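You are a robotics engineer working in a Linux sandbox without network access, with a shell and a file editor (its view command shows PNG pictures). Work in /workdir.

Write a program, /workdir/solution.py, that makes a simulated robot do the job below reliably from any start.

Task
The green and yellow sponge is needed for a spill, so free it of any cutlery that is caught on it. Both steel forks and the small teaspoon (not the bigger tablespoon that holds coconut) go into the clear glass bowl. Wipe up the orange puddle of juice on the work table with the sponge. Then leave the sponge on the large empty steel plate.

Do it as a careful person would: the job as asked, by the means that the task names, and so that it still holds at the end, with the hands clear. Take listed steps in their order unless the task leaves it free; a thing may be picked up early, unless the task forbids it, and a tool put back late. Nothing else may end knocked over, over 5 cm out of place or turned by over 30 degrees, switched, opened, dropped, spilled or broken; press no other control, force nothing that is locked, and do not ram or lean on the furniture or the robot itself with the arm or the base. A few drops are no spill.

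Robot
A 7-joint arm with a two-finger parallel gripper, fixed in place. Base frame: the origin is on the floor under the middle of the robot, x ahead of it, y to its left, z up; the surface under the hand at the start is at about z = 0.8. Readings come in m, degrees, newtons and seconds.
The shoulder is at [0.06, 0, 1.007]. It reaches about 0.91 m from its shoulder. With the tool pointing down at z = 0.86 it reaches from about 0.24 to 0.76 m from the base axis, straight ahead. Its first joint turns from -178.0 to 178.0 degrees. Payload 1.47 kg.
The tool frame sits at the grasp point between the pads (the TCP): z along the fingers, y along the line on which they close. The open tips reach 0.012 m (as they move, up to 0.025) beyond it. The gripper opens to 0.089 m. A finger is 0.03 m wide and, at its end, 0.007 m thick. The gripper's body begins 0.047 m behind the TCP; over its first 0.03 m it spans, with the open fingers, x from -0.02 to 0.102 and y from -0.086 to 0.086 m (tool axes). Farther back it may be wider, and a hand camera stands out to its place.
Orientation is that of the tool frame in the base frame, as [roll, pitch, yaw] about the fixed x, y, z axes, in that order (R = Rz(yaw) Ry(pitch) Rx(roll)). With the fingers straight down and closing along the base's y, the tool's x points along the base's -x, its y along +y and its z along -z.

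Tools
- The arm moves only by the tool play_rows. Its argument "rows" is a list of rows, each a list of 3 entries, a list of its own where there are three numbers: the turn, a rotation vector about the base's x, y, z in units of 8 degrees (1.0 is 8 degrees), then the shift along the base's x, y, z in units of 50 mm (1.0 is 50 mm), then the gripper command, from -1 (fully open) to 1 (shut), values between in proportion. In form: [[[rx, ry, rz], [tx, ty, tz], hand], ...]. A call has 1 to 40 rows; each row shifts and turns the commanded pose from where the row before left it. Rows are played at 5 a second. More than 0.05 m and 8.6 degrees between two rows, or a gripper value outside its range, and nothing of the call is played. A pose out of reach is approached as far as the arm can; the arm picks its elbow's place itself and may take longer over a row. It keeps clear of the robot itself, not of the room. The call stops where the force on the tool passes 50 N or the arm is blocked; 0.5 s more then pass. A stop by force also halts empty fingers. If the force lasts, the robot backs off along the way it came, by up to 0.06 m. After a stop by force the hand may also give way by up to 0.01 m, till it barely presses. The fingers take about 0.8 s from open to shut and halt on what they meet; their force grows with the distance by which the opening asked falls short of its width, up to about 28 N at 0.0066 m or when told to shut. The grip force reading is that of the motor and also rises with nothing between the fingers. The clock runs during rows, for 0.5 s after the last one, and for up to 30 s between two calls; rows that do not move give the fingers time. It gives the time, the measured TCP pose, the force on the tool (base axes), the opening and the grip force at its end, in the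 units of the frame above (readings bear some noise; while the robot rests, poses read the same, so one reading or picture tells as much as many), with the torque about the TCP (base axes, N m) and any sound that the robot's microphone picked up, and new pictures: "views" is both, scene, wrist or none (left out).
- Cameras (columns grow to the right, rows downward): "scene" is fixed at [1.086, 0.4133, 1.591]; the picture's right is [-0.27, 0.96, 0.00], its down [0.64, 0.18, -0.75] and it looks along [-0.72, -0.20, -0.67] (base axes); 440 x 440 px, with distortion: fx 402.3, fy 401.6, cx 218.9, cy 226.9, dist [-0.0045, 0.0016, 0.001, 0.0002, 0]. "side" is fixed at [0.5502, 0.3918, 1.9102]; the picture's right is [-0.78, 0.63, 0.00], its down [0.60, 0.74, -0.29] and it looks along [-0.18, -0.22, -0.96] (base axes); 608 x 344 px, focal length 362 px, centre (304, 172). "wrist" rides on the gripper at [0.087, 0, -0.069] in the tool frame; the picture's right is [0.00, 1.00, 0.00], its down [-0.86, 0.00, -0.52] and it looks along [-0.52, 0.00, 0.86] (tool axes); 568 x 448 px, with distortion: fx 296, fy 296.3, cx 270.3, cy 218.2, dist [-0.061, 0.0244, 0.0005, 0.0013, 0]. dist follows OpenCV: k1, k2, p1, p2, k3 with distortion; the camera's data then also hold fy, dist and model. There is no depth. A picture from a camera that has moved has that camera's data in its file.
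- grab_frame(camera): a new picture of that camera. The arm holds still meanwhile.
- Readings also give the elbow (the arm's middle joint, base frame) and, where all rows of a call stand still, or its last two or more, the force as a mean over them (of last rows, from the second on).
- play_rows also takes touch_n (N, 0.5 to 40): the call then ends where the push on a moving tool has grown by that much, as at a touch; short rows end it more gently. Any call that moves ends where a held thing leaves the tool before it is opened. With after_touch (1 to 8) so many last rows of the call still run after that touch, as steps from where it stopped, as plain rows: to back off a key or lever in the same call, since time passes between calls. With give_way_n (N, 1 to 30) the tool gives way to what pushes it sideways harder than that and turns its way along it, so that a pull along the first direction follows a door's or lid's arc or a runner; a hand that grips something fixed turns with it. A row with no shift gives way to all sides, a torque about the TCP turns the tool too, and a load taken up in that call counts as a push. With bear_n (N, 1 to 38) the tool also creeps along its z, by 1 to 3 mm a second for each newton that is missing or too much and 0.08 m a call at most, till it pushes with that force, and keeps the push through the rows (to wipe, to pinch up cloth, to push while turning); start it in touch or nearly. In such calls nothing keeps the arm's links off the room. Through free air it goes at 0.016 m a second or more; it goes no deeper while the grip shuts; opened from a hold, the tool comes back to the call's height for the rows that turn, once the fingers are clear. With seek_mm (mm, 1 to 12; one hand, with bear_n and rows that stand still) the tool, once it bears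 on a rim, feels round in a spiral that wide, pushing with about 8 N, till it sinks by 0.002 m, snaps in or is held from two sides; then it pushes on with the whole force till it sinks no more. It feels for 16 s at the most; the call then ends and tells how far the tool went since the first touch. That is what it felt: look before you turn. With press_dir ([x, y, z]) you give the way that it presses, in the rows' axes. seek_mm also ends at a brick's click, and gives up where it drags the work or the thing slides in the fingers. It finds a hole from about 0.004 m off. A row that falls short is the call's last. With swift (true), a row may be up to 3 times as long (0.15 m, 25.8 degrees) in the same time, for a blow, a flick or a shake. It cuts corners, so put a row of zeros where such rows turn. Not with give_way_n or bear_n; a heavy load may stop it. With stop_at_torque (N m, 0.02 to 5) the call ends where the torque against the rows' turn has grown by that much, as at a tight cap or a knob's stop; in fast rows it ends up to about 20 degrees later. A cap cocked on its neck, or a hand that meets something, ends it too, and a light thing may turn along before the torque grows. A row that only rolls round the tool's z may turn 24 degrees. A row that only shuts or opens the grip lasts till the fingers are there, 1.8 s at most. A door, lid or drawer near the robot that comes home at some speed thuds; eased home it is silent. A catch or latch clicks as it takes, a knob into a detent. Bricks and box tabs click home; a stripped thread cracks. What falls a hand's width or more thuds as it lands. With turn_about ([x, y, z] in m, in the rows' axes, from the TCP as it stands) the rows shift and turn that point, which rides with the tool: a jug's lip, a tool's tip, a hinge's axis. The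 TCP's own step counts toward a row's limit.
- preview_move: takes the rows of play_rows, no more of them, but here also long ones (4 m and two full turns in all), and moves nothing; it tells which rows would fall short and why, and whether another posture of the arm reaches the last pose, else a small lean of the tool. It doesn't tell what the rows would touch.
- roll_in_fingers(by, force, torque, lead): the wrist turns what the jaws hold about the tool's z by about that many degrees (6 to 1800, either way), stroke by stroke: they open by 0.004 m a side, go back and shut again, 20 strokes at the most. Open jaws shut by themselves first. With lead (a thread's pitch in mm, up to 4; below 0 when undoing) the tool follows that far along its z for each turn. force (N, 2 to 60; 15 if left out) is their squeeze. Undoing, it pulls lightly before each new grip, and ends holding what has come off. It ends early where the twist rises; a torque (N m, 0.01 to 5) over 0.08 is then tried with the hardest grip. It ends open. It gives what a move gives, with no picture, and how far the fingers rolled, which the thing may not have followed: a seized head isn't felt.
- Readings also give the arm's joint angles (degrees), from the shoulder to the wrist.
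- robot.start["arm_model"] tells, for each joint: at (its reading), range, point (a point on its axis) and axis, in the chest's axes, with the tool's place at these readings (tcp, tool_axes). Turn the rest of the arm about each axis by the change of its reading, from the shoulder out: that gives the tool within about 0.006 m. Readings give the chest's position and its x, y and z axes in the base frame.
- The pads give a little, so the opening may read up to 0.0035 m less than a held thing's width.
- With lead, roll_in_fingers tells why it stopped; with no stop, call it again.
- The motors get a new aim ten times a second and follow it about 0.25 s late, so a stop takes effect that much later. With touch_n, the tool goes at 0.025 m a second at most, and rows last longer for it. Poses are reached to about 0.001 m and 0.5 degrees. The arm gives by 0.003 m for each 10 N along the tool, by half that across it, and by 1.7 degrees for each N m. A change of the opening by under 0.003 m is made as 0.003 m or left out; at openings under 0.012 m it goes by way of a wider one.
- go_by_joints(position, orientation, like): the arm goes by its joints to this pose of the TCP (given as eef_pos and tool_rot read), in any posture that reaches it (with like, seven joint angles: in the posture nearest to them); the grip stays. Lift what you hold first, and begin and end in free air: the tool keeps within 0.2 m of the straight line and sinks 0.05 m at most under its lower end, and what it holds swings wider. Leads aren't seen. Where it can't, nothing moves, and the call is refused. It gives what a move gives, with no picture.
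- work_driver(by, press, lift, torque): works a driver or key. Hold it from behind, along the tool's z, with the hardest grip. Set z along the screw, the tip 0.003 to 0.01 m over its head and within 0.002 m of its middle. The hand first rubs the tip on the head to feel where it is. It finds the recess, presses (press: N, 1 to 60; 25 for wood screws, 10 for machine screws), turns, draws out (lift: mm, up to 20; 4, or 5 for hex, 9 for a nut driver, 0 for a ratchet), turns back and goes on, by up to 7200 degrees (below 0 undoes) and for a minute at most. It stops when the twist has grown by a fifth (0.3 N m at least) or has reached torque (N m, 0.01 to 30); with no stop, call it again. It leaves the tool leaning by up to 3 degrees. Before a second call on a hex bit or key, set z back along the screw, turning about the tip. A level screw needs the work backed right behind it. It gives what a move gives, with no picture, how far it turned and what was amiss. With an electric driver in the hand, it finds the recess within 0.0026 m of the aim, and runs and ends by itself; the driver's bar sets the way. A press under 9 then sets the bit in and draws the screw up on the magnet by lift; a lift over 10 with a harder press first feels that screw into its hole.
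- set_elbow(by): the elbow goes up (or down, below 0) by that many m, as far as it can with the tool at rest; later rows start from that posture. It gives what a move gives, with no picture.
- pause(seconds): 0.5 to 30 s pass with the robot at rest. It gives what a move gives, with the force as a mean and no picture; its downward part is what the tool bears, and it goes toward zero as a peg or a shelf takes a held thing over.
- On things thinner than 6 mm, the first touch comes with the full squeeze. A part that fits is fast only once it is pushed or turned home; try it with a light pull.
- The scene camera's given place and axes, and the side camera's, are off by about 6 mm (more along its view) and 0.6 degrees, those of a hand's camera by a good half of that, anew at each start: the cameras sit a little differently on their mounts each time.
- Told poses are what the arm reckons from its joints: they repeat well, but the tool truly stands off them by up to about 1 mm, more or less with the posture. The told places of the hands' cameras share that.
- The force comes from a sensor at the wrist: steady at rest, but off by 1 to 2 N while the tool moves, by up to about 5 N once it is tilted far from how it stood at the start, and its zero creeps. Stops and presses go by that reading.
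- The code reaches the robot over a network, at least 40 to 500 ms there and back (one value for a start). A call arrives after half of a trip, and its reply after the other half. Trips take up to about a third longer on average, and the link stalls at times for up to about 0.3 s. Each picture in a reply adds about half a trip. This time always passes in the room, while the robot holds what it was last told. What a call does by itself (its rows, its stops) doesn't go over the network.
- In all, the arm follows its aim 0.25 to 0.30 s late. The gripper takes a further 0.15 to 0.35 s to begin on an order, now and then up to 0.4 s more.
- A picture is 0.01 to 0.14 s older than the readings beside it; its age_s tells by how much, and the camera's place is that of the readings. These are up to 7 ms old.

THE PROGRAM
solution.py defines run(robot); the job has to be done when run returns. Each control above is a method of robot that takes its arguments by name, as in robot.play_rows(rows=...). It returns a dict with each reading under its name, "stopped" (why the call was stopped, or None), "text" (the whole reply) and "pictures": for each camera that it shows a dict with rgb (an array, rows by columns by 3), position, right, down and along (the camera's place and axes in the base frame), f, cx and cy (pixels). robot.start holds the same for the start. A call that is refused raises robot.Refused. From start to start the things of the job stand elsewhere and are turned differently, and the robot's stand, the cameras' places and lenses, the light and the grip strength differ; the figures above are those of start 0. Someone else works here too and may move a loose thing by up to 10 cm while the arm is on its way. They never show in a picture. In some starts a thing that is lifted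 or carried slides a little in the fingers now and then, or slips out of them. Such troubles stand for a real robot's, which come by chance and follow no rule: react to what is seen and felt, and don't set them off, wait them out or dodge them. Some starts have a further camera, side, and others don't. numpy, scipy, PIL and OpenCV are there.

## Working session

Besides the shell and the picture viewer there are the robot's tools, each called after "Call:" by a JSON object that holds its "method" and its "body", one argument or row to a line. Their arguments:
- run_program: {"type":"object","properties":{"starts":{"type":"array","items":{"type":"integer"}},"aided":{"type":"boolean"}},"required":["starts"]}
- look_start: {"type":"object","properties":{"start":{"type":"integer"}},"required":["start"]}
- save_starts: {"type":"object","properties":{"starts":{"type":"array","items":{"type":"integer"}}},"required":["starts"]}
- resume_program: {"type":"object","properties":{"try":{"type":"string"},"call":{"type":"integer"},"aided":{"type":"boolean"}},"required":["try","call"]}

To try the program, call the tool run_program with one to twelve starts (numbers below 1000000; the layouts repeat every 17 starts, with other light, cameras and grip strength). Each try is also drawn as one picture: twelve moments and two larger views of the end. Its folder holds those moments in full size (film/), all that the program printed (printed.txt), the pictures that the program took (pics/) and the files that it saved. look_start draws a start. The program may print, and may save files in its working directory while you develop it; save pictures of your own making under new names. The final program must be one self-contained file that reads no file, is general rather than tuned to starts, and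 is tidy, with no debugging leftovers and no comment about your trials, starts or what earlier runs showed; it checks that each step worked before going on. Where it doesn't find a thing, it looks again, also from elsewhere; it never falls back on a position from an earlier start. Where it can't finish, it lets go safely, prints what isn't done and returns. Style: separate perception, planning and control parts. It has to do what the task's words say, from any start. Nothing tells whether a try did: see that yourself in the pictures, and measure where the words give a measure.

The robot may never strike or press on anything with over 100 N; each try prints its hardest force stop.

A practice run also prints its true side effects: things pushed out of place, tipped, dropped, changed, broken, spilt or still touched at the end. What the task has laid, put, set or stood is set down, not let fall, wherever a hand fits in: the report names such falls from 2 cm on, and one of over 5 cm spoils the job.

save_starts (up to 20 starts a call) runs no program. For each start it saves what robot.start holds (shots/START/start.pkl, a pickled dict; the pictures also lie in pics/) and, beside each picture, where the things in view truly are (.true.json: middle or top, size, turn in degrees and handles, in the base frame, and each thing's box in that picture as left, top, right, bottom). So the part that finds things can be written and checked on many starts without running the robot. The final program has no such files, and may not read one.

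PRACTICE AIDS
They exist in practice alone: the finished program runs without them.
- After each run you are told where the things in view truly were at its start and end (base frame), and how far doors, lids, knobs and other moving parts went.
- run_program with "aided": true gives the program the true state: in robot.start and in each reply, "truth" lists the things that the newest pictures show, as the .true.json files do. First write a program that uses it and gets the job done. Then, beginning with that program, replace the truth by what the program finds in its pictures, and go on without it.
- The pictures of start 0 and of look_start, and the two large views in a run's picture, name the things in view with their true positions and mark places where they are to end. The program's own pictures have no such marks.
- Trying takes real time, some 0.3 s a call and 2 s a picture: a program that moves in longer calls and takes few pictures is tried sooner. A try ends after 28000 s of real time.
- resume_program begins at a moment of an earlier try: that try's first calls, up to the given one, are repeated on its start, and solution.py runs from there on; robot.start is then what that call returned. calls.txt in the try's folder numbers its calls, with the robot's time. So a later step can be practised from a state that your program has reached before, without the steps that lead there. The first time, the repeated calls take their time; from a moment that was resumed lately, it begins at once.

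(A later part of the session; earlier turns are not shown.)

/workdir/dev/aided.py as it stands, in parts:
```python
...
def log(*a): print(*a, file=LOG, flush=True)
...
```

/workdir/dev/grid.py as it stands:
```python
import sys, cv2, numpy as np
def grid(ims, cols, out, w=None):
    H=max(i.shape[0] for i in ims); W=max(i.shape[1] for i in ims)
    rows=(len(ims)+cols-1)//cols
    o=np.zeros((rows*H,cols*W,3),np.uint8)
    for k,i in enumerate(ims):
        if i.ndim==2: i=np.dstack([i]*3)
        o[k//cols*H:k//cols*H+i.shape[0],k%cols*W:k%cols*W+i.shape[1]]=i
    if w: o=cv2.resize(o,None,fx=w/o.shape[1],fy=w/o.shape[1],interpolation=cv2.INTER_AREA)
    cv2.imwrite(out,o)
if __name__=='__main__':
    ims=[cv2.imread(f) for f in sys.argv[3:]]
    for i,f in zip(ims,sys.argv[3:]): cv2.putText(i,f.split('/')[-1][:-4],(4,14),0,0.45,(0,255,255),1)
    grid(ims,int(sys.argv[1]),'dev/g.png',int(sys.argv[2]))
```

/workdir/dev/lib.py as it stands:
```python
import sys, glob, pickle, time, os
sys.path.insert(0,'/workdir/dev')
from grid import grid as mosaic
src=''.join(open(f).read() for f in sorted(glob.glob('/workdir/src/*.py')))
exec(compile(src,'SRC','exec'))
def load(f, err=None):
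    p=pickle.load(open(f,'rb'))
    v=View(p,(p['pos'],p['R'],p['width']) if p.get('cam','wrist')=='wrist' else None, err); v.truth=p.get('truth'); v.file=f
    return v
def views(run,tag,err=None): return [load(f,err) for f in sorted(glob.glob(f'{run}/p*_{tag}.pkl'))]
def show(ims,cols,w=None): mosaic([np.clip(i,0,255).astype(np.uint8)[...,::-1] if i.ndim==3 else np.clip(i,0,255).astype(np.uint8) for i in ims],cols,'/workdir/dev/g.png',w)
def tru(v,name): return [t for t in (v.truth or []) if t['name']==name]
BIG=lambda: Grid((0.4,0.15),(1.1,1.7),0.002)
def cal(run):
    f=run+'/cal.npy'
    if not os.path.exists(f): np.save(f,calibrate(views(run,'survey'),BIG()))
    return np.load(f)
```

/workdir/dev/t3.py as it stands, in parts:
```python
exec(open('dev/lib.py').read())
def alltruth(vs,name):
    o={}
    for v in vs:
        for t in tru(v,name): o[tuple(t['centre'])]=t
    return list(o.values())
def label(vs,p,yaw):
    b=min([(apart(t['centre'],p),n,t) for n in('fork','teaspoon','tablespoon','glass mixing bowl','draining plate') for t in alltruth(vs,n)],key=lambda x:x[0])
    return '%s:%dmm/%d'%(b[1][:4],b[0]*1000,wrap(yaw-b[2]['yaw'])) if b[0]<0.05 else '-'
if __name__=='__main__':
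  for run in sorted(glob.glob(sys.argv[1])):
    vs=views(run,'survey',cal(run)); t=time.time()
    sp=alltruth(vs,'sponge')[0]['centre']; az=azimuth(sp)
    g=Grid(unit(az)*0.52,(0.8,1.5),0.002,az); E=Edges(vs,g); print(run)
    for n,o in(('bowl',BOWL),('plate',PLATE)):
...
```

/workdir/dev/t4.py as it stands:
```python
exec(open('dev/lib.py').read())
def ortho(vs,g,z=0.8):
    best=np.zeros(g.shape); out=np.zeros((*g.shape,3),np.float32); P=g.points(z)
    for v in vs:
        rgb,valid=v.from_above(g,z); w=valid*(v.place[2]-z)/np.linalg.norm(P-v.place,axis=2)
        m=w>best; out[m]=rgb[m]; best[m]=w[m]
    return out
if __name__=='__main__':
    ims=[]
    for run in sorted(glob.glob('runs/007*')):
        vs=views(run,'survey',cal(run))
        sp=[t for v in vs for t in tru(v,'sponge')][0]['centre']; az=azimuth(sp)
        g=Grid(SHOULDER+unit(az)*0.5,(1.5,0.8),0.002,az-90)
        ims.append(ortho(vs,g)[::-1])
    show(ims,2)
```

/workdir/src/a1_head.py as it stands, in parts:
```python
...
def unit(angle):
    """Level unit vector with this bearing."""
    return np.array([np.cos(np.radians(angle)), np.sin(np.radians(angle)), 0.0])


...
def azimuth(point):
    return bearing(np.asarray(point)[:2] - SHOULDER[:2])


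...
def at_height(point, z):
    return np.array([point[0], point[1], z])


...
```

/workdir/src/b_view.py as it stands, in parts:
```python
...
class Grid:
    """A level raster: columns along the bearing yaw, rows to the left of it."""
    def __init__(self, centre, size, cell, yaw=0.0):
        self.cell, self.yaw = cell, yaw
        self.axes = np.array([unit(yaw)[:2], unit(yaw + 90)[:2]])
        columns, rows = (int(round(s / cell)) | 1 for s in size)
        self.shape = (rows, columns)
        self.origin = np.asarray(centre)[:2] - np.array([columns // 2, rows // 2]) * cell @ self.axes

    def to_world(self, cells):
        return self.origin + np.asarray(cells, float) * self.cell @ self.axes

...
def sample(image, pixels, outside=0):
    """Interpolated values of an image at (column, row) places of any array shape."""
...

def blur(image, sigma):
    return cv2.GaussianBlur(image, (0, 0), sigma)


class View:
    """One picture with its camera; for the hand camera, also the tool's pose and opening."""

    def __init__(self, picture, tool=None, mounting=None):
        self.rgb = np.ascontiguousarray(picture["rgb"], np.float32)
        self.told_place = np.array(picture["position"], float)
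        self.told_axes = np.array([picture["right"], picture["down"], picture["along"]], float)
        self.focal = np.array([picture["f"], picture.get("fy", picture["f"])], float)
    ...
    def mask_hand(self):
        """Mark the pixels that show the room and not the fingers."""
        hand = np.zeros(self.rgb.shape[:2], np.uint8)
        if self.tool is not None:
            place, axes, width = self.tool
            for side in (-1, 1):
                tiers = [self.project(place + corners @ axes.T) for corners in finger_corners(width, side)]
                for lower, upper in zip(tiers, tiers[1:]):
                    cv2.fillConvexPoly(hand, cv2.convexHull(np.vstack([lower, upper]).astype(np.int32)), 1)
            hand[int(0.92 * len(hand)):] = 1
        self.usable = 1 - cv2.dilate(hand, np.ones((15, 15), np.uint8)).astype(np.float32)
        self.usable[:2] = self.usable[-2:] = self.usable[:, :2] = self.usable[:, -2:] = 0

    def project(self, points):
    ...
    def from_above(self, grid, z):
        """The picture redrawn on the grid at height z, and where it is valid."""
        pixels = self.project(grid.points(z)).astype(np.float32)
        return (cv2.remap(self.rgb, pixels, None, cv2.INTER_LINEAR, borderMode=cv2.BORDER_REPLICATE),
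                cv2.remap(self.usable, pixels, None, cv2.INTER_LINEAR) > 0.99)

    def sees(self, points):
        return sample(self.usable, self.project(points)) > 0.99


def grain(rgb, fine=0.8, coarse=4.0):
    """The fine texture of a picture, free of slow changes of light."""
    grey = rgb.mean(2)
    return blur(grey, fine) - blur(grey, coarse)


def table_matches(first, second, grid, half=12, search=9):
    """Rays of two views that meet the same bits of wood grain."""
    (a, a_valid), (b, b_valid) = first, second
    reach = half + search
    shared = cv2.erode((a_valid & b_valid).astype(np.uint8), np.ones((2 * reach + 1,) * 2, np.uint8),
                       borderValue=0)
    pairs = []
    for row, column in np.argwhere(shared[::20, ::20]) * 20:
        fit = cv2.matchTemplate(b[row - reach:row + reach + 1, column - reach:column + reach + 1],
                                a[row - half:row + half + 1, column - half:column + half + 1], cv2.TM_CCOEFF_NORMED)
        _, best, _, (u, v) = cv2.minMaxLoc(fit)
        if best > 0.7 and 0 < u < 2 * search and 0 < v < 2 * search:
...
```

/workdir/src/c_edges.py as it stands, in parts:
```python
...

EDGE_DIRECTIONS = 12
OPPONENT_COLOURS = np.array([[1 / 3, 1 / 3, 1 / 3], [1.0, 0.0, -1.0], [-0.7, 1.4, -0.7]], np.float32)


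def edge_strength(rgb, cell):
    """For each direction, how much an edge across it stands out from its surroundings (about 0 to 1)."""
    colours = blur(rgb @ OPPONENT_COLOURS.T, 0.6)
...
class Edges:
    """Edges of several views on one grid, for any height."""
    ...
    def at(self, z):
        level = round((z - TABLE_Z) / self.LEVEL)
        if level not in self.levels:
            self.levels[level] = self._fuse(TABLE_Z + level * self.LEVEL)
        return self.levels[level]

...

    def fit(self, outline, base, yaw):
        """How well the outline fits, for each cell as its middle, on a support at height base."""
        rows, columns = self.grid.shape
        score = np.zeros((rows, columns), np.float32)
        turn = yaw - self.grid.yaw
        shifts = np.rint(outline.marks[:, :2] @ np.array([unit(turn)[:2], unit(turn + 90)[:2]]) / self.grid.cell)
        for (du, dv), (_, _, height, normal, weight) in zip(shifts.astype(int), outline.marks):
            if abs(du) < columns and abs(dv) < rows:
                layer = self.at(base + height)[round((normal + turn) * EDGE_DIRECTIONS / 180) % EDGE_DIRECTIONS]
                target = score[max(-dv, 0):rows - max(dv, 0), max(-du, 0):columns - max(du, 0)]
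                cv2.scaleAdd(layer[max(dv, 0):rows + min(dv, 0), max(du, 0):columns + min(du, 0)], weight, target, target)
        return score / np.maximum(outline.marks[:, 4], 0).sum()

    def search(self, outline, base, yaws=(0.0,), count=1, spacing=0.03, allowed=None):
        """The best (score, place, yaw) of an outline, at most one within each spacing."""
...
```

View /workdir/dev/g.png

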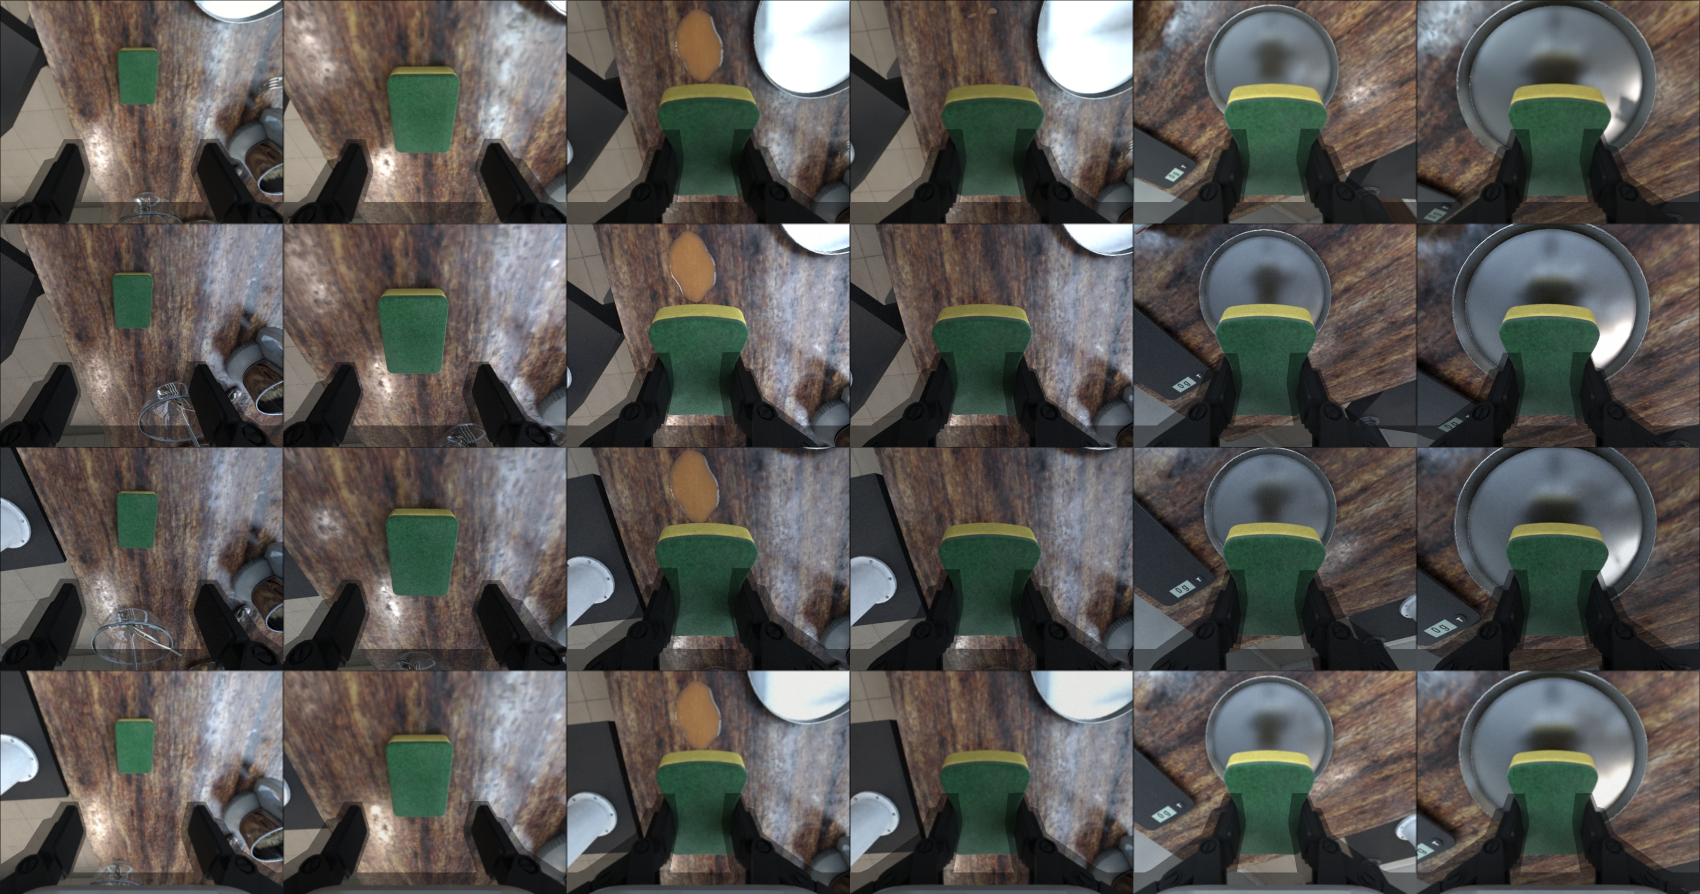

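```bash
cd /workdir; cat > dev/t6.py <<'E'
exec(open('dev/lib.py').read())
exec(open('dev/t4.py').read().split("if __name__")[0].split('\n',1)[1])
ims=[]
for run in sorted(glob.glob('runs/007*')):
    vs=views(run,'survey',cal(run))
    sp=[t for v in vs for t in tru(v,'sponge')][0]; az=azimuth(sp['centre'])
    e=unit(135 if az>25 else 90); pd=np.array(sp['centre'])+e*0.148+np.cross(UP,e)*0.015
    def col(v,p):
        P=p+np.array([[x,y,0] for x in np.linspace(-.008,.008,7) for y in np.linspace(-.008,.008,7)])
        return np.median(sample(v.rgb,v.project(P)),0).round() if v.sees(P).all() else None
    print(run[-6:],'puddle',[col(v,at_height(pd,0.8)).astype(int).tolist() for v in vs+views(run,'puddle',cal(run)) if col(v,at_height(pd,0.8)) is not None])
    v=views(run,'sphover',cal(run))[-1]; c=np.array(tru(v,'sponge')[0]['centre']); w=views(run,'wiped',cal(run))[-1]
    print('     green',col(v,at_height(c,0.832)),'yellow',np.median(w.rgb[175:185,260:300].reshape(-1,3),0),'wood',np.median(vs[3].rgb.reshape(-1,3),0),np.median(v.rgb.reshape(-1,3),0))
    g=Grid(SHOULDER+unit(az)*0.5,(1.5,0.8),0.002,az-90); o=blur(ortho(vs,g)[::-1].copy(),1.0)
    R,G,B=np.moveaxis(o,2,0); S=R+G+B+30
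    ims.append(np.dstack([np.clip(((R-B)/S-0.1)/0.2,0,1),np.clip(np.minimum(G-R,G-B)/S/0.12,0,1),np.clip((np.minimum(G,G*2-R)-B)/S/0.25,0,1)])*255)
show(ims,2,1500)
E
python3 dev/t6.py
```

```text
start1 puddle [[194, 145, 90], [173, 130, 82], [173, 127, 78], [177, 130, 78], [190, 140, 86], [142, 102, 63], [143, 103, 63]]
     green [51. 99. 68.] yellow [121. 114.  59.] wood [115. 100.  91.] [113.  99.  86.]
start2 puddle [[162, 124, 81], [144, 108, 69], [147, 110, 71], [147, 111, 72], [143, 107, 68]]
     green [44. 90. 64.] yellow [136. 133.  72.] wood [99. 88. 88.] [94. 85. 75.]
start3 puddle [[172, 128, 83], [163, 122, 81], [163, 120, 77], [133, 96, 60], [143, 106, 67], [160, 117, 76], [164, 120, 77]]
     green [45. 87. 62.] yellow [137.  131.5  71. ] wood [109.  98.  95.] [98. 86. 79.]
start6 puddle [[189, 134, 83], [168, 117, 71], [161, 115, 70], [176, 127, 81], [175, 126, 80], [137, 96, 59], [144, 100, 61]]
     green [46. 86. 60.] yellow [125. 116.  61.] wood [108.  96.  90.] [100.  86.  76.]
start8 puddle [[145, 108, 70], [151, 112, 72], [149, 111, 73], [141, 104, 67]]
     green [45. 89. 64.] yellow [45. 65. 55.] wood [87. 80. 78.] [94. 84. 76.]
start9 puddle [[181, 137, 87], [171, 128, 81], [155, 116, 74], [153, 114, 73]]
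     green [ 58. 114.  81.] yellow [128. 125.  69.] wood [117. 110. 107.] [120. 108.  94.]
```

View /workdir/dev/g.png

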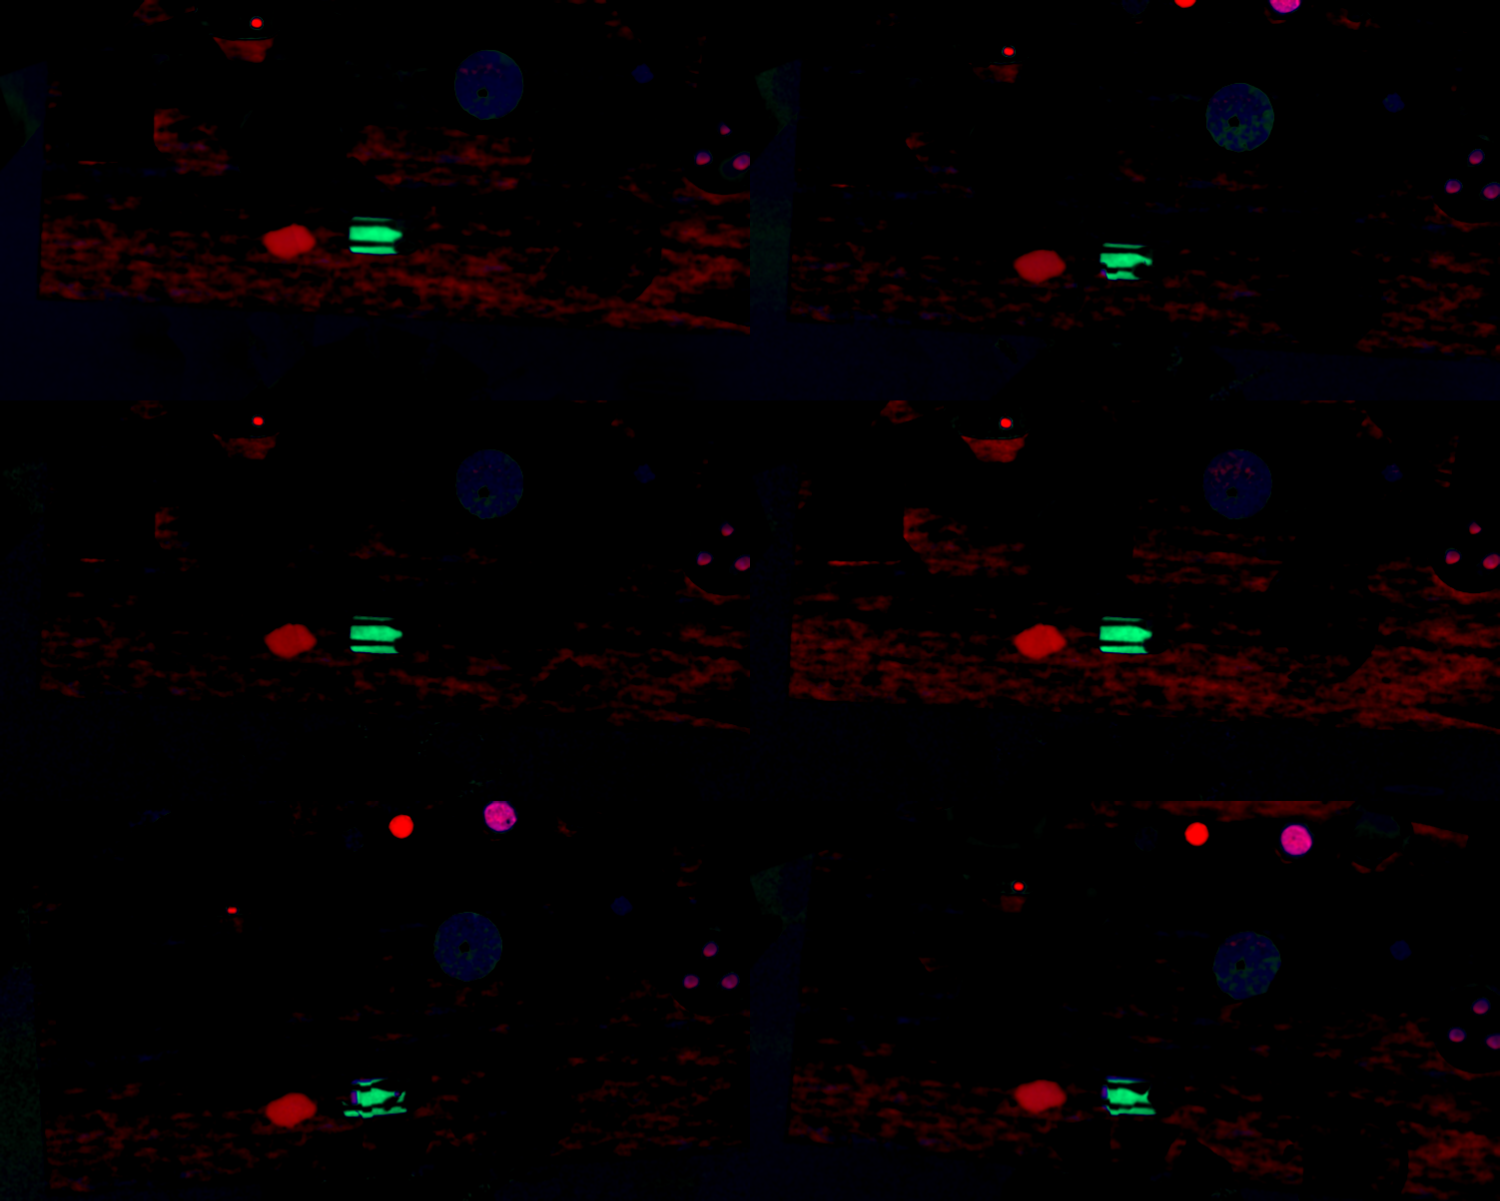

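```bash
cd /workdir; cat > dev/t5.py <<'E'
exec(open('dev/lib.py').read())
ims=[]
run='runs/007_start8'
for k in range(3):
    for tag in('hover','near','low','lifted','over','placed','left'):
        v=views(run,tag,cal(run))[k]; ims.append(v.rgb*(0.7+0.3*v.usable[...,None]))
show(ims,7,2000)
E
python3 dev/t5.py
```

```text
(no output)
```

View /workdir/dev/g.png

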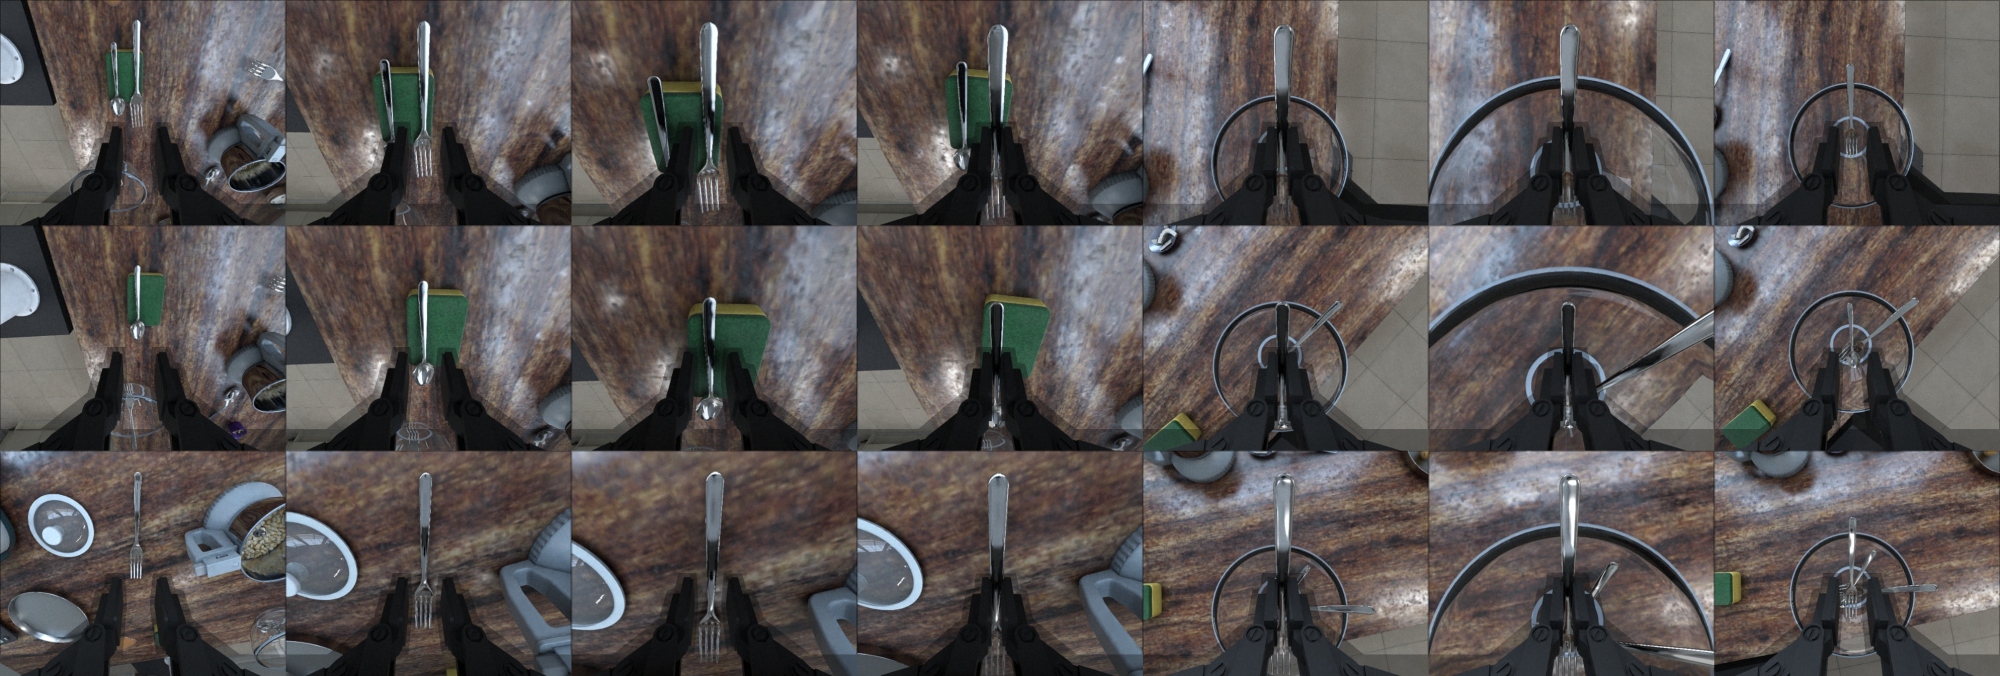

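```bash
cd /workdir; cat > src/a1_head.py <<'E'
"""Clear the cutlery into the glass bowl, wipe up the juice, put the sponge on the steel plate.

Parts: models of the hand and the things, perception (pictures to places), planning (places to
hand poses), control (hand poses to robot calls) and the job that ties them together.
Lengths are in metres, angles in degrees, places in the base frame.
"""
import itertools
from dataclasses import dataclass, replace

import cv2
import numpy as np
from scipy import ndimage, optimize
from scipy.spatial.transform import Rotation

# ======================================================================================
# Models: geometry and the hand
# ======================================================================================

UP = np.array([0.0, 0.0, 1.0])
SHOULDER = np.array([0.06, 0.0, 1.007])
TABLE_Z = 0.8
FULLY_OPEN = 0.089
TOOL_DOWN = np.diag([1.0, -1.0, -1.0])
CAMERA_ON_TOOL = np.array([0.087, 0.0, -0.069])
CAMERA_DOWN_PITCH = 31.0


def unit(angle):
    """Level unit vector with this bearing."""
    return np.array([np.cos(np.radians(angle)), np.sin(np.radians(angle)), 0.0])


def level_axes(yaw):
    """Rows: along the bearing, to the left of it, up."""
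    return np.array([unit(yaw), unit(yaw + 90), UP])


def wrap(angle, period=360.0):
    return (angle + period / 2) % period - period / 2


def bearing(vector):
    return float(np.degrees(np.arctan2(vector[1], vector[0])))


def apart(a, b):
    """Level distance between points."""
    return np.linalg.norm(np.asarray(a)[..., :2] - np.asarray(b)[..., :2], axis=-1)


def at_height(point, z):
    return np.array([point[0], point[1], z])


def azimuth(point):
    return bearing(np.asarray(point)[:2] - SHOULDER[:2])


def from_shoulder(angle, radius, z):
    return at_height(SHOULDER + radius * unit(angle), z)


def lattice(*values):
    return np.array(list(itertools.product(*values)))


@dataclass(frozen=True, eq=False)
class Pose:
    """The hand: fingers down, camera side toward heading and raised by pitch, leaned by roll."""
    place: np.ndarray
    heading: float
    pitch: float = 0.0
    roll: float = 0.0

    @classmethod
    def from_axes(cls, place, axes):
        heading, roll, dip = Rotation.from_matrix(axes @ TOOL_DOWN).as_euler("ZXY", degrees=True)
        return cls(np.array(place, float), heading, -dip, roll)

    @property
    def axes(self):
        turn = Rotation.from_euler("ZXY", [self.heading, self.roll, -self.pitch], degrees=True)
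        return turn.as_matrix() @ TOOL_DOWN

    def shifted(self, by):
        return replace(self, place=self.place + by)

    def backed(self, distance):
        return self.shifted(-distance * self.axes[:, 2])

    def at_height(self, z):
        return replace(self, place=at_height(self.place, z))

    def bringing(self, tool_point, target):
        """The same attitude, placed so that this point of the tool is at the target."""
        return replace(self, place=target - self.axes @ tool_point)

    def to_base(self, points):
        return self.place + points @ self.axes.T

    def to_tool(self, points):
        return (points - self.place) @ self.axes


def tip_reach(width):
    """How far the finger tips stand beyond the TCP at this opening."""
    return float(np.interp(width, [0.025, 0.04, 0.06, FULLY_OPEN], [0.0252, 0.0243, 0.0213, 0.0125]))


def finger_tiers(width, side):
    """Cross sections of one finger with its links from the tip back, in the tool frame."""
    tiers = [(0.0, 0.008), (0.016, 0.008), (0.018, 0.013), (0.039, 0.013), (0.05, 0.022), (0.06, 0.031), (0.068, 0.048)]
    return [lattice(np.linspace(-0.015, 0.015, 5), side * (width / 2 + np.array([0, thick / 2, thick])),
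                    [tip_reach(width) - back]) for back, thick in tiers]


def hand_points(width):
    """Points all over the fingers, the gripper's body and the camera, in the tool frame."""
    body = lattice(np.linspace(-0.03, 0.03, 7), np.linspace(-0.052, 0.052, 11), [-0.042, -0.07, -0.1])
    camera = lattice(np.linspace(0.04, 0.102, 7), [-0.014, 0.0, 0.014], [-0.047, -0.08])
    return np.vstack([*finger_tiers(width, -1), *finger_tiers(width, 1), body, camera])

E
cat > src/a2_models.py <<'E'

# ======================================================================================
# Models: the things
# ======================================================================================

@dataclass(frozen=True, eq=False)
class Outline:
    """Edge marks of a thing; each row: along, across, height, bearing of the edge's normal, weight."""
    marks: np.ndarray

    @property
    def points(self):
        return self.marks[self.marks[:, 4] > 0, :3]

    def turned_over(self):
        """Lying on its face: the arch of the neck is down, and the ends stand up."""
        marks = self.marks.copy()
        marks[:, 2] = np.abs(0.012 - marks[:, 2]) + 0.002
        return Outline(marks)

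    def sloped(self, angle):
        """With the head lowered by this angle."""
        marks = self.marks.copy()
        marks[:, :3] = Rotation.from_euler("y", angle, degrees=True).apply(marks[:, :3])
        return Outline(marks)


def cutlery_outline(profile, tines=()):
    """Outline from rows of (along, half width, height) in mm, the handle's end first."""
    along, half, height = np.array(profile, float).T / 1000
    steps = np.concatenate([[0], np.cumsum(np.hypot(np.diff(along), np.diff(half)))])
    marks = []
    for step in np.arange(0.008, steps[-1] - 0.002, 0.008):
        s, w, h = (np.interp(step + np.array([-0.002, 0, 0.002]), steps, values) for values in (along, half, height))
        slope = bearing([s[2] - s[0], w[2] - w[0]])
        marks += [(s[1], side * w[1], h[1], side * (90 + slope), 1.0) for side in (-1, 1)]
    marks += [(s / 1000, t / 1000, h / 1000, 90.0, 0.6) for s, h in tines for t in (-8.9, -4.7, -2.1, 2.1, 4.7, 8.9)]
    marks.append((along[0], 0.0, height[0], 0.0, 2.0))
    for beyond in (0.009, 0.016):
        marks += [(along[0] - beyond, side * half[1], height[0], 90.0, -1.0) for side in (-1, 1)]
    return Outline(np.array(marks))


def ring_outline(*rings):
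    """Outline from circles given as (radius, height)."""
    return Outline(np.array([(*(radius * unit(angle)[:2]), height, angle, 1.0)
                             for radius, height in rings for angle in range(0, 360, 10)]))


@dataclass(frozen=True, eq=False)
class Kind:
    """A kind of cutlery, and how it comes to rest in the bowl."""
    name: str
    outline: Outline
    length: float
    rest_height: float = 0.0
    rest_slope: float = 0.0


@dataclass(frozen=True, eq=False)
class Piece:
    """A piece of cutlery as seen: place is under its middle, yaw points to its head."""
    kind: Kind
    outline: Outline
    place: np.ndarray
    yaw: float
    score: float

    @property
    def points(self):
        return self.place + self.outline.points @ level_axes(self.yaw)

    @property
    def evidence(self):
        """The fit, with a long outline counting for more than a short one."""
        return self.score * np.sqrt(self.kind.length)

    def coincides(self, other):
        along, across, _ = level_axes(self.yaw) @ (other.place - self.place)
        return abs(wrap(self.yaw - other.yaw, 180)) < 15 and abs(across) < 0.012 + 0.1 * abs(along) < 0.026


@dataclass(frozen=True, eq=False)
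class Sponge:
    """The sponge as seen: place is the middle of its top, bare the share of the top that shows."""
    place: np.ndarray
    yaw: float
    bare: float

    def covers(self, points, margin=0.0):
        offsets = np.abs((points - self.place) @ level_axes(self.yaw).T)
        return (offsets[..., :2] < SPONGE_SIZE[:2] / 2 + margin).all(-1)


SPOON_PROFILE = np.array([(-70, 0, 2), (-67, 4.2, 2), (-50, 4.2, 2), (-25, 3.3, 6), (0, 2.4, 10), (25, 2, 11),
                          (31, 9, 10), (39, 13.5, 9), (48, 14.5, 9), (57, 12.5, 9), (65, 7.5, 9), (70, 0, 9)])
FORK_PROFILE = np.array([(-97.5, 0, 2), (-94, 5.3, 2), (-70, 5.3, 2), (-50, 4.8, 4.5), (-25, 3.8, 8), (0, 2.7, 11),
                         (11, 2.5, 12), (19, 4.5, 12), (28, 9.5, 10), (36, 11.5, 8), (46, 11.7, 4), (58, 11.5, 2),
                         (70, 11.5, 4), (85, 11.5, 12), (97.5, 11.5, 21)])
FORK = Kind("fork", cutlery_outline(FORK_PROFILE, tines=[(56, 2), (70, 4), (85, 12)]), 0.195, 0.052, 33.0)
TEASPOON = Kind("teaspoon", cutlery_outline(SPOON_PROFILE), 0.14, 0.026, 25.0)
TABLESPOON = Kind("tablespoon", cutlery_outline(SPOON_PROFILE * 1.36), 0.19)


@dataclass(frozen=True, eq=False)
class Dish:
    """A round dish: its outline, and its upper face as rows of (radius, height)."""
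    name: str
    outline: Outline
    face: np.ndarray

    @property
    def radius(self):
        return self.face[-1, 0]


BOWL = Dish("bowl", ring_outline((0.096, 0.087), (0.093, 0.088), (0.043, 0.002), (0.037, 0.002)),
            np.array([(0.04, 0.004), (0.052, 0.012), (0.063, 0.022), (0.075, 0.041), (0.084, 0.061),
                      (0.093, 0.089), (0.099, 0.089)]))
PLATE = Dish("plate", ring_outline((0.104, 0.018)), np.array([(0.09, 0.003), (0.1, 0.019), (0.105, 0.019)]))
SPONGE_SIZE = np.array([0.09, 0.06, 0.032])
SPONGE_TOP = TABLE_Z + SPONGE_SIZE[2]

E
python3 - <<'E'
import re
s=open('/workdir/src/b_view.py').read()
s=s.replace("self.axes = np.array([unit(yaw)[:2], unit(yaw + 90)[:2]])","self.axes = level_axes(yaw)[:2, :2]")
s=s.replace('''            place, axes, width = self.tool
            for side in (-1, 1):
                tiers = [self.project(place + corners @ axes.T) for corners in finger_corners(width, side)]''','''            pose, width = self.tool
            for side in (-1, 1):
                tiers = [self.project(pose.to_base(tier)) for tier in finger_tiers(width, side)]''')
s=s.replace('''    def sees(self, points):
        return sample(self.usable, self.project(points)) > 0.99

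''','''    def sees(self, points):
        return sample(self.usable, self.project(points)) > 0.99


def fuse(views, grid, z, feature, layers):
    """Mean over the views of a feature of the plane at height z; steep views count most."""
    total = np.zeros((layers, *grid.shape), np.float32)
    weights = np.zeros(grid.shape, np.float32)
    points = grid.points(z)
    for view in views:
        rgb, valid = view.from_above(grid, z)
        if valid.any():
            x, y, width, height = cv2.boundingRect(valid.astype(np.uint8))
            part = np.s_[y:y + height, x:x + width]
            steepness = (view.place[2] - z) / np.linalg.norm(points[part] - view.place, axis=2)
            weight = (valid[part] * steepness ** 4).astype(np.float32)
            total[(slice(None), *part)] += weight * feature(rgb[part])
            weights[part] += weight
    return total / np.maximum(weights, 1e-6)

''')
s=s.replace('''def blur(image, sigma):
    return cv2.GaussianBlur(image, (0, 0), sigma)
''','''def blur(image, sigma):
    return cv2.GaussianBlur(image, (0, 0), sigma)


def morph(image, operation, radius):
    """A morphological operation with a disc of this radius in cells."""
    disc = cv2.getStructuringElement(cv2.MORPH_ELLIPSE, (2 * int(round(radius)) + 1,) * 2)
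    if image.dtype == bool:
        return cv2.morphologyEx(image.astype(np.uint8), operation, disc) > 0
    return cv2.morphologyEx(image, operation, disc)
''')
open('/workdir/src/b_view.py','w').write(s)
s=open('/workdir/src/c_edges.py').read()
a=s.index("            self.levels[level] = self._fuse"); b=s.index("    def fit(self")
s=s[:a]+'''            self.levels[level] = fuse(self.views, self.grid, TABLE_Z + level * self.LEVEL,
                                      lambda rgb: edge_strength(rgb, self.grid.cell), EDGE_DIRECTIONS)
        return self.levels[level]

'''+s[b:]
s=s.replace("np.array([unit(turn)[:2], unit(turn + 90)[:2]])","level_axes(turn)[:2, :2]")
s=s.rstrip('\n')+'''


def find_dish(edges, dish):
    """The dish's place on the table, or None."""
    score, place, _ = edges.search(dish.outline, TABLE_Z)[0]
    return place if score > DISH_FIT else None


def distinct(pieces):
    """Of pieces that explain the same thing, the best."""
    kept = []
    for piece in sorted(pieces, key=lambda piece: -piece.evidence):
        if not any(piece.coincides(other) for other in kept):
            kept.append(piece)
    return kept


def match_cutlery(edges, kinds, shapes, base, yaws, allowed, count=1):
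    """The best fits of each kind in each of its shapes, good or not."""
    return [Piece(kind, outline, place, yaw, score) for kind in kinds for outline in shapes(kind)
            for score, place, yaw in edges.search(outline, base, yaws, count, 0.015, allowed)]


def face_up(kind):
    return [kind.outline]


def either_face(kind):
    return [kind.outline, kind.outline.turned_over()]


def edges_along(piece, views, reach, cell):
    """Edges around a piece, and the cells within reach of its middle."""
    grid = Grid(piece.place, (0.25 + 2 * reach, 0.08 + 2 * reach), cell, piece.yaw)
    return Edges(views, grid), apart(grid.points(0.0), piece.place) <= reach


def identify(piece, views, cell):
    """What best explains the thing that lies about where this piece does."""
    edges, allowed = edges_along(piece, views, 0.04, cell)
    allowed &= np.abs(edges.grid.points(0.0) @ unit(piece.yaw + 90) - piece.place @ unit(piece.yaw + 90)) < 0.014
    yaws = piece.yaw + np.add.outer([0, 180], np.arange(-9, 10, 1.5)).ravel()
    kinds = (FORK, TEASPOON, TABLESPOON)
    return distinct(match_cutlery(edges, kinds, either_face, piece.place[2], yaws, allowed))[0]


def refit(piece, view):
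    """The same piece, placed finely from close by."""
    edges, allowed = edges_along(piece, [view], 0.01, 0.001)
    score, place, yaw = edges.search(piece.outline, piece.place[2], piece.yaw + np.arange(-5, 5.1), allowed=allowed)[0]
    return replace(piece, place=place, yaw=yaw, score=score)


def find_cutlery(edges, kinds, shapes, sponge, bowl):
    """Pieces that lie on the table or on the sponge, the surest first."""
    table = edges.grid.points(TABLE_Z)
    allowed = apart(table, SHOULDER) > 0.15
    if bowl is not None:
        allowed &= apart(table, bowl) > 0.06
    found = []
    if sponge is not None:
        allowed &= ~sponge.covers(table)
        top = Edges(edges.views, Grid(sponge.place, (0.33, 0.33), 0.0015))
        on_sponge = sponge.covers(top.grid.points(SPONGE_TOP), 0.008)
        found += match_cutlery(top, kinds, shapes, SPONGE_TOP - 0.002, ALL_YAWS, on_sponge, 2)
    found += match_cutlery(edges, kinds, shapes, TABLE_Z, ALL_YAWS, allowed, 5)
    hints = distinct([piece for piece in found if piece.score > CUTLERY_HINT])
    return distinct([identify(piece, edges.views, 0.0015) for piece in hints])


def find_in_bowl(views, bowl, kind):
    """Pieces of this kind that lean in the bowl, head down or up, the surest first."""
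    edges = Edges(views, Grid(bowl, (0.3, 0.3), 0.0015))
    allowed = apart(edges.grid.points(0.0), bowl) < 0.05

    def leaning(kind):
        return [kind.outline.sloped(slope) for slope in (kind.rest_slope, kind.rest_slope - 9, -kind.rest_slope)]

    return distinct(match_cutlery(edges, [kind], leaning, TABLE_Z + kind.rest_height, ALL_YAWS, allowed, 3))

'''
s=s.replace("EDGE_DIRECTIONS = 12\n","EDGE_DIRECTIONS = 12\nALL_YAWS = np.arange(0, 360, 3)\nDISH_FIT = 0.25\nCUTLERY_HINT = 0.24\nCUTLERY_FIT = 0.33\n")
open('/workdir/src/c_edges.py','w').write(s)
s=open('/workdir/dev/lib.py').read()
s=s.replace("(p['pos'],p['R'],p['width'])","(Pose.from_axes(p['pos'],p['R']),p['width'])")
s+='''
def alltruth(vs,name):
    o={}
    for v in vs:
        for t in tru(v,name): o[tuple(t['centre'])]=t
    return list(o.values())
def label(vs,p,yaw):
    b=min([(apart(t['centre'],p),n,t) for n in('fork','teaspoon','tablespoon','glass mixing bowl','draining plate') for t in alltruth(vs,n)],key=lambda x:x[0],default=(1,))
    if b[0]>0.05: return '-'
    d=level_axes(b[2]['yaw'])@(p-np.array(b[2]['centre']))*1000
    return '%s:%.0f,%.0f/%.0f'%(b[1][:4],d[0],d[1],wrap(yaw-b[2]['yaw']))
def pl(vs,ps): return ' '.join('[%s%s %.2f %s]'%(p.kind.name[:3],'' if p.outline is p.kind.outline else '*',p.score,label(vs,p.place,p.yaw)) for p in ps)
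'''
open('/workdir/dev/lib.py','w').write(s)
E
cat > src/d_colour.py <<'E'

# ======================================================================================
# Perception: things known by their colour
# ======================================================================================

def colour_layers(rgb):
    return np.moveaxis(blur(rgb, 0.8), -1, 0)


def is_green(red, green, blue):
    return np.minimum(green - red, green - blue) > 0.04 * (red + green + blue + 30)


def is_yellow(red, green, blue):
    return (np.minimum(red, green) - blue > 0.11 * (red + green + blue + 30)) & (np.abs(green - red) < 0.13 * red)


def find_sponge(views, grid):
    """The sponge by its top, green or (turned over) yellow, or None."""
    colours = fuse(views, grid, SPONGE_TOP, colour_layers, 3)
    for is_face in (is_green, is_yellow):
        face = morph(is_face(*colours), cv2.MORPH_OPEN, 0.002 / grid.cell)
        labels, count = ndimage.label(morph(face, cv2.MORPH_CLOSE, 0.016 / grid.cell))
        for label in 1 + np.argsort(-np.bincount(labels.ravel(), minlength=count + 1)[1:])[:3]:
            points = grid.to_world(np.argwhere(face & (labels == label))[:, ::-1])
            if len(points) * grid.cell ** 2 < 0.3 * SPONGE_SIZE[0] * SPONGE_SIZE[1]:
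                break
            middle, sides, yaw = cv2.minAreaRect(points.astype(np.float32))
            if np.abs(np.sort(sides)[::-1] - SPONGE_SIZE[:2]).max() < 0.018:
                sponge = Sponge(at_height(middle, SPONGE_TOP), yaw + 90 * (sides[1] > sides[0]), 1.0)
                return replace(sponge, bare=face[sponge.covers(grid.points(SPONGE_TOP), -0.006)].mean())
    return None


def shows_sponge(view):
    """Whether the sponge fills the gap between the fingers."""
    pose, _ = view.tool
    spots = pose.to_base(lattice(np.linspace(-0.015, 0.015, 7), np.linspace(-0.01, 0.01, 5), [0.003]))
    colours = sample(view.rgb, view.project(spots)).T
    return (is_green(*colours) | is_yellow(*colours)).mean() > 0.6


def find_puddle(views, grid):
    """The cells of the one wide, evenly orange patch on the table, or None."""
    colours = fuse(views, grid, TABLE_Z, colour_layers, 3)
    red, green, blue = colours
    hue = (green - blue) / np.maximum(red - blue, 1)
    glow = (red - blue) * ((hue > 0.3) & (hue < 0.72) & (red - blue > 0.2 * (red + blue)))
    _, least, _, (column, row) = cv2.minMaxLoc(morph(glow.astype(np.float32), cv2.MORPH_ERODE, 0.016 / grid.cell))
    if least < 35:
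        return None
    labels, _ = ndimage.label(morph(resembles(colours, colours[:, row, column], 0.16), cv2.MORPH_OPEN, 0.004 / grid.cell))
    return ndimage.binary_fill_holes(labels == labels[row, column]) if labels[row, column] else None


def resembles(colours, colour, tolerance):
    """Where the colour layers are like this colour: in brightness within the tolerance, closer in tint."""
    ratio = np.log((colours + 5) / (np.reshape(colour, (3, 1, 1)) + 5))
    return (np.abs(ratio.mean(0)) < tolerance) & (np.abs(ratio - ratio.mean(0)).max(0) < tolerance / 2)


def juice_left(before, after, grid, puddle):
    """The cells of the puddle that still have the juice's colour, from two like views."""
    old, new = (fuse([view], grid, TABLE_Z, colour_layers, 3) for view in (before, after))
    around = morph(puddle, cv2.MORPH_DILATE, 0.03 / grid.cell) & ~morph(puddle, cv2.MORPH_DILATE, 0.01 / grid.cell)
    new *= np.median((old[:, around] + 1) / (new[:, around] + 1), axis=1).reshape(3, 1, 1)
    wet = resembles(new, np.median(old[:, puddle], axis=1), 0.14)
    return morph(wet & morph(puddle, cv2.MORPH_DILATE, 0.003 / grid.cell), cv2.MORPH_OPEN, 0.002 / grid.cell)

E
cat > dev/t7.py <<'E'
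exec(open('dev/lib.py').read())
for run in sorted(glob.glob(sys.argv[1])):
    err=cal(run); vs=views(run,'survey',err); t=time.time()
    T=alltruth(vs,'sponge')[0]; az=azimuth(T['centre'])
    g=Grid(from_shoulder(az,0.52,0),(0.85,1.5),0.002,az); E=Edges(vs,g)
    b=find_dish(E,BOWL); s=find_sponge(vs,g); pd=find_puddle(vs,g)
    print(run,'sponge',((s.place-T['centre'])*1000).round(),round(wrap(s.yaw-T['yaw'],180)),round(s.bare,2),'puddle',round(pd.sum()*g.cell**2,4),(g.to_world(np.argwhere(pd)[:,::-1]).mean(0)).round(3))
    print('  ',pl(vs,find_cutlery(E,(FORK,TEASPOON),face_up,s,b)),round(time.time()-t))
E
python3 dev/t7.py 'runs/007*'
```

```text
Traceback (most recent call last):
  File "/workdir/dev/t7.py", line 7, in <module>
    print(run,'sponge',((s.place-T['centre'])*1000).round(),round(wrap(s.yaw-T['yaw'],180)),round(s.bare,2),'puddle',round(pd.sum()*g.cell**2,4),(g.to_world(np.argwhere(pd)[:,::-1]).mean(0)).round(3))
                                                                             ~^^^^^^^
KeyError: 'yaw'
```

```bash
cd /workdir; cat >> dev/lib.py <<'E'
def syaw(t):
    c=np.array(t['corners'])[:,:2]; return bearing(max((c[1]-c[0],c[2]-c[1]),key=np.linalg.norm))
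E
sed -i "s/T\['yaw'\]/syaw(T)/" dev/t7.py; python3 dev/t7.py 'runs/007*'
```

```text
runs/007_start1 sponge [-11.  -3.  16.] -19 0.68 puddle 0.0042 [0.212 0.425]
   [tea 0.75 teas:-1,1/2] [for 0.56 fork:1,-1/0] [for 0.50 fork:0,0/0] [tea* 0.41 -] [tea 0.40 -] [tea* 0.40 -] [tea 0.36 -] [tea* 0.35 -] [for 0.18 -] 27
runs/007_start2 sponge [-11.  -2.  16.] -20 0.66 puddle 0.0042 [0.177 0.389]
   [tea 0.83 teas:-1,-1/2] [for 0.56 fork:-0,-0/-0] [for 0.56 fork:0,-1/0] [tab 0.53 tabl:-2,1/-180] [tea* 0.35 -] [tea 0.35 -] 26
runs/007_start3 sponge [-4. -4. 16.] 2 0.74 puddle 0.0042 [0.215 0.426]
   [tea 0.78 teas:1,3/2] [for 0.61 fork:3,2/0] [for 0.57 fork:3,-1/0] [tab 0.51 tabl:2,1/-180] [tea 0.44 -] [tea* 0.41 -] [tea 0.40 -] [tea* 0.39 -] 26
runs/007_start6 sponge [ 0.  1. 16.] 0 0.66 puddle 0.004 [0.213 0.425]
   [tea 0.81 teas:0,2/2] [for 0.61 fork:2,2/-1] [for 0.59 fork:1,1/0] [tab 0.56 tabl:-2,2/-180] [tea 0.43 -] [tea 0.41 -] [tea* 0.41 -] 24
runs/007_start8 sponge [-1.  0. 16.] -4 0.58 puddle 0.0041 [0.352 0.15 ]
   [tea 0.79 teas:-3,1/2] [for 0.59 fork:2,0/0] [for 0.55 fork:1,-1/0] [tab 0.56 tabl:-1,-0/-180] [tea* 0.55 -] 24
runs/007_start9 sponge [ 0.  0. 16.] 1 0.59 puddle 0.004 [0.352 0.2  ]
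   [tea 0.78 teas:-0,0/2] [for 0.52 fork:3,-0/0] [tab 0.52 tabl:1,-0/-180] [for 0.45 fork:-1,-0/0] [tea 0.47 -] [tea 0.42 -] [tea 0.32 -] 25
```

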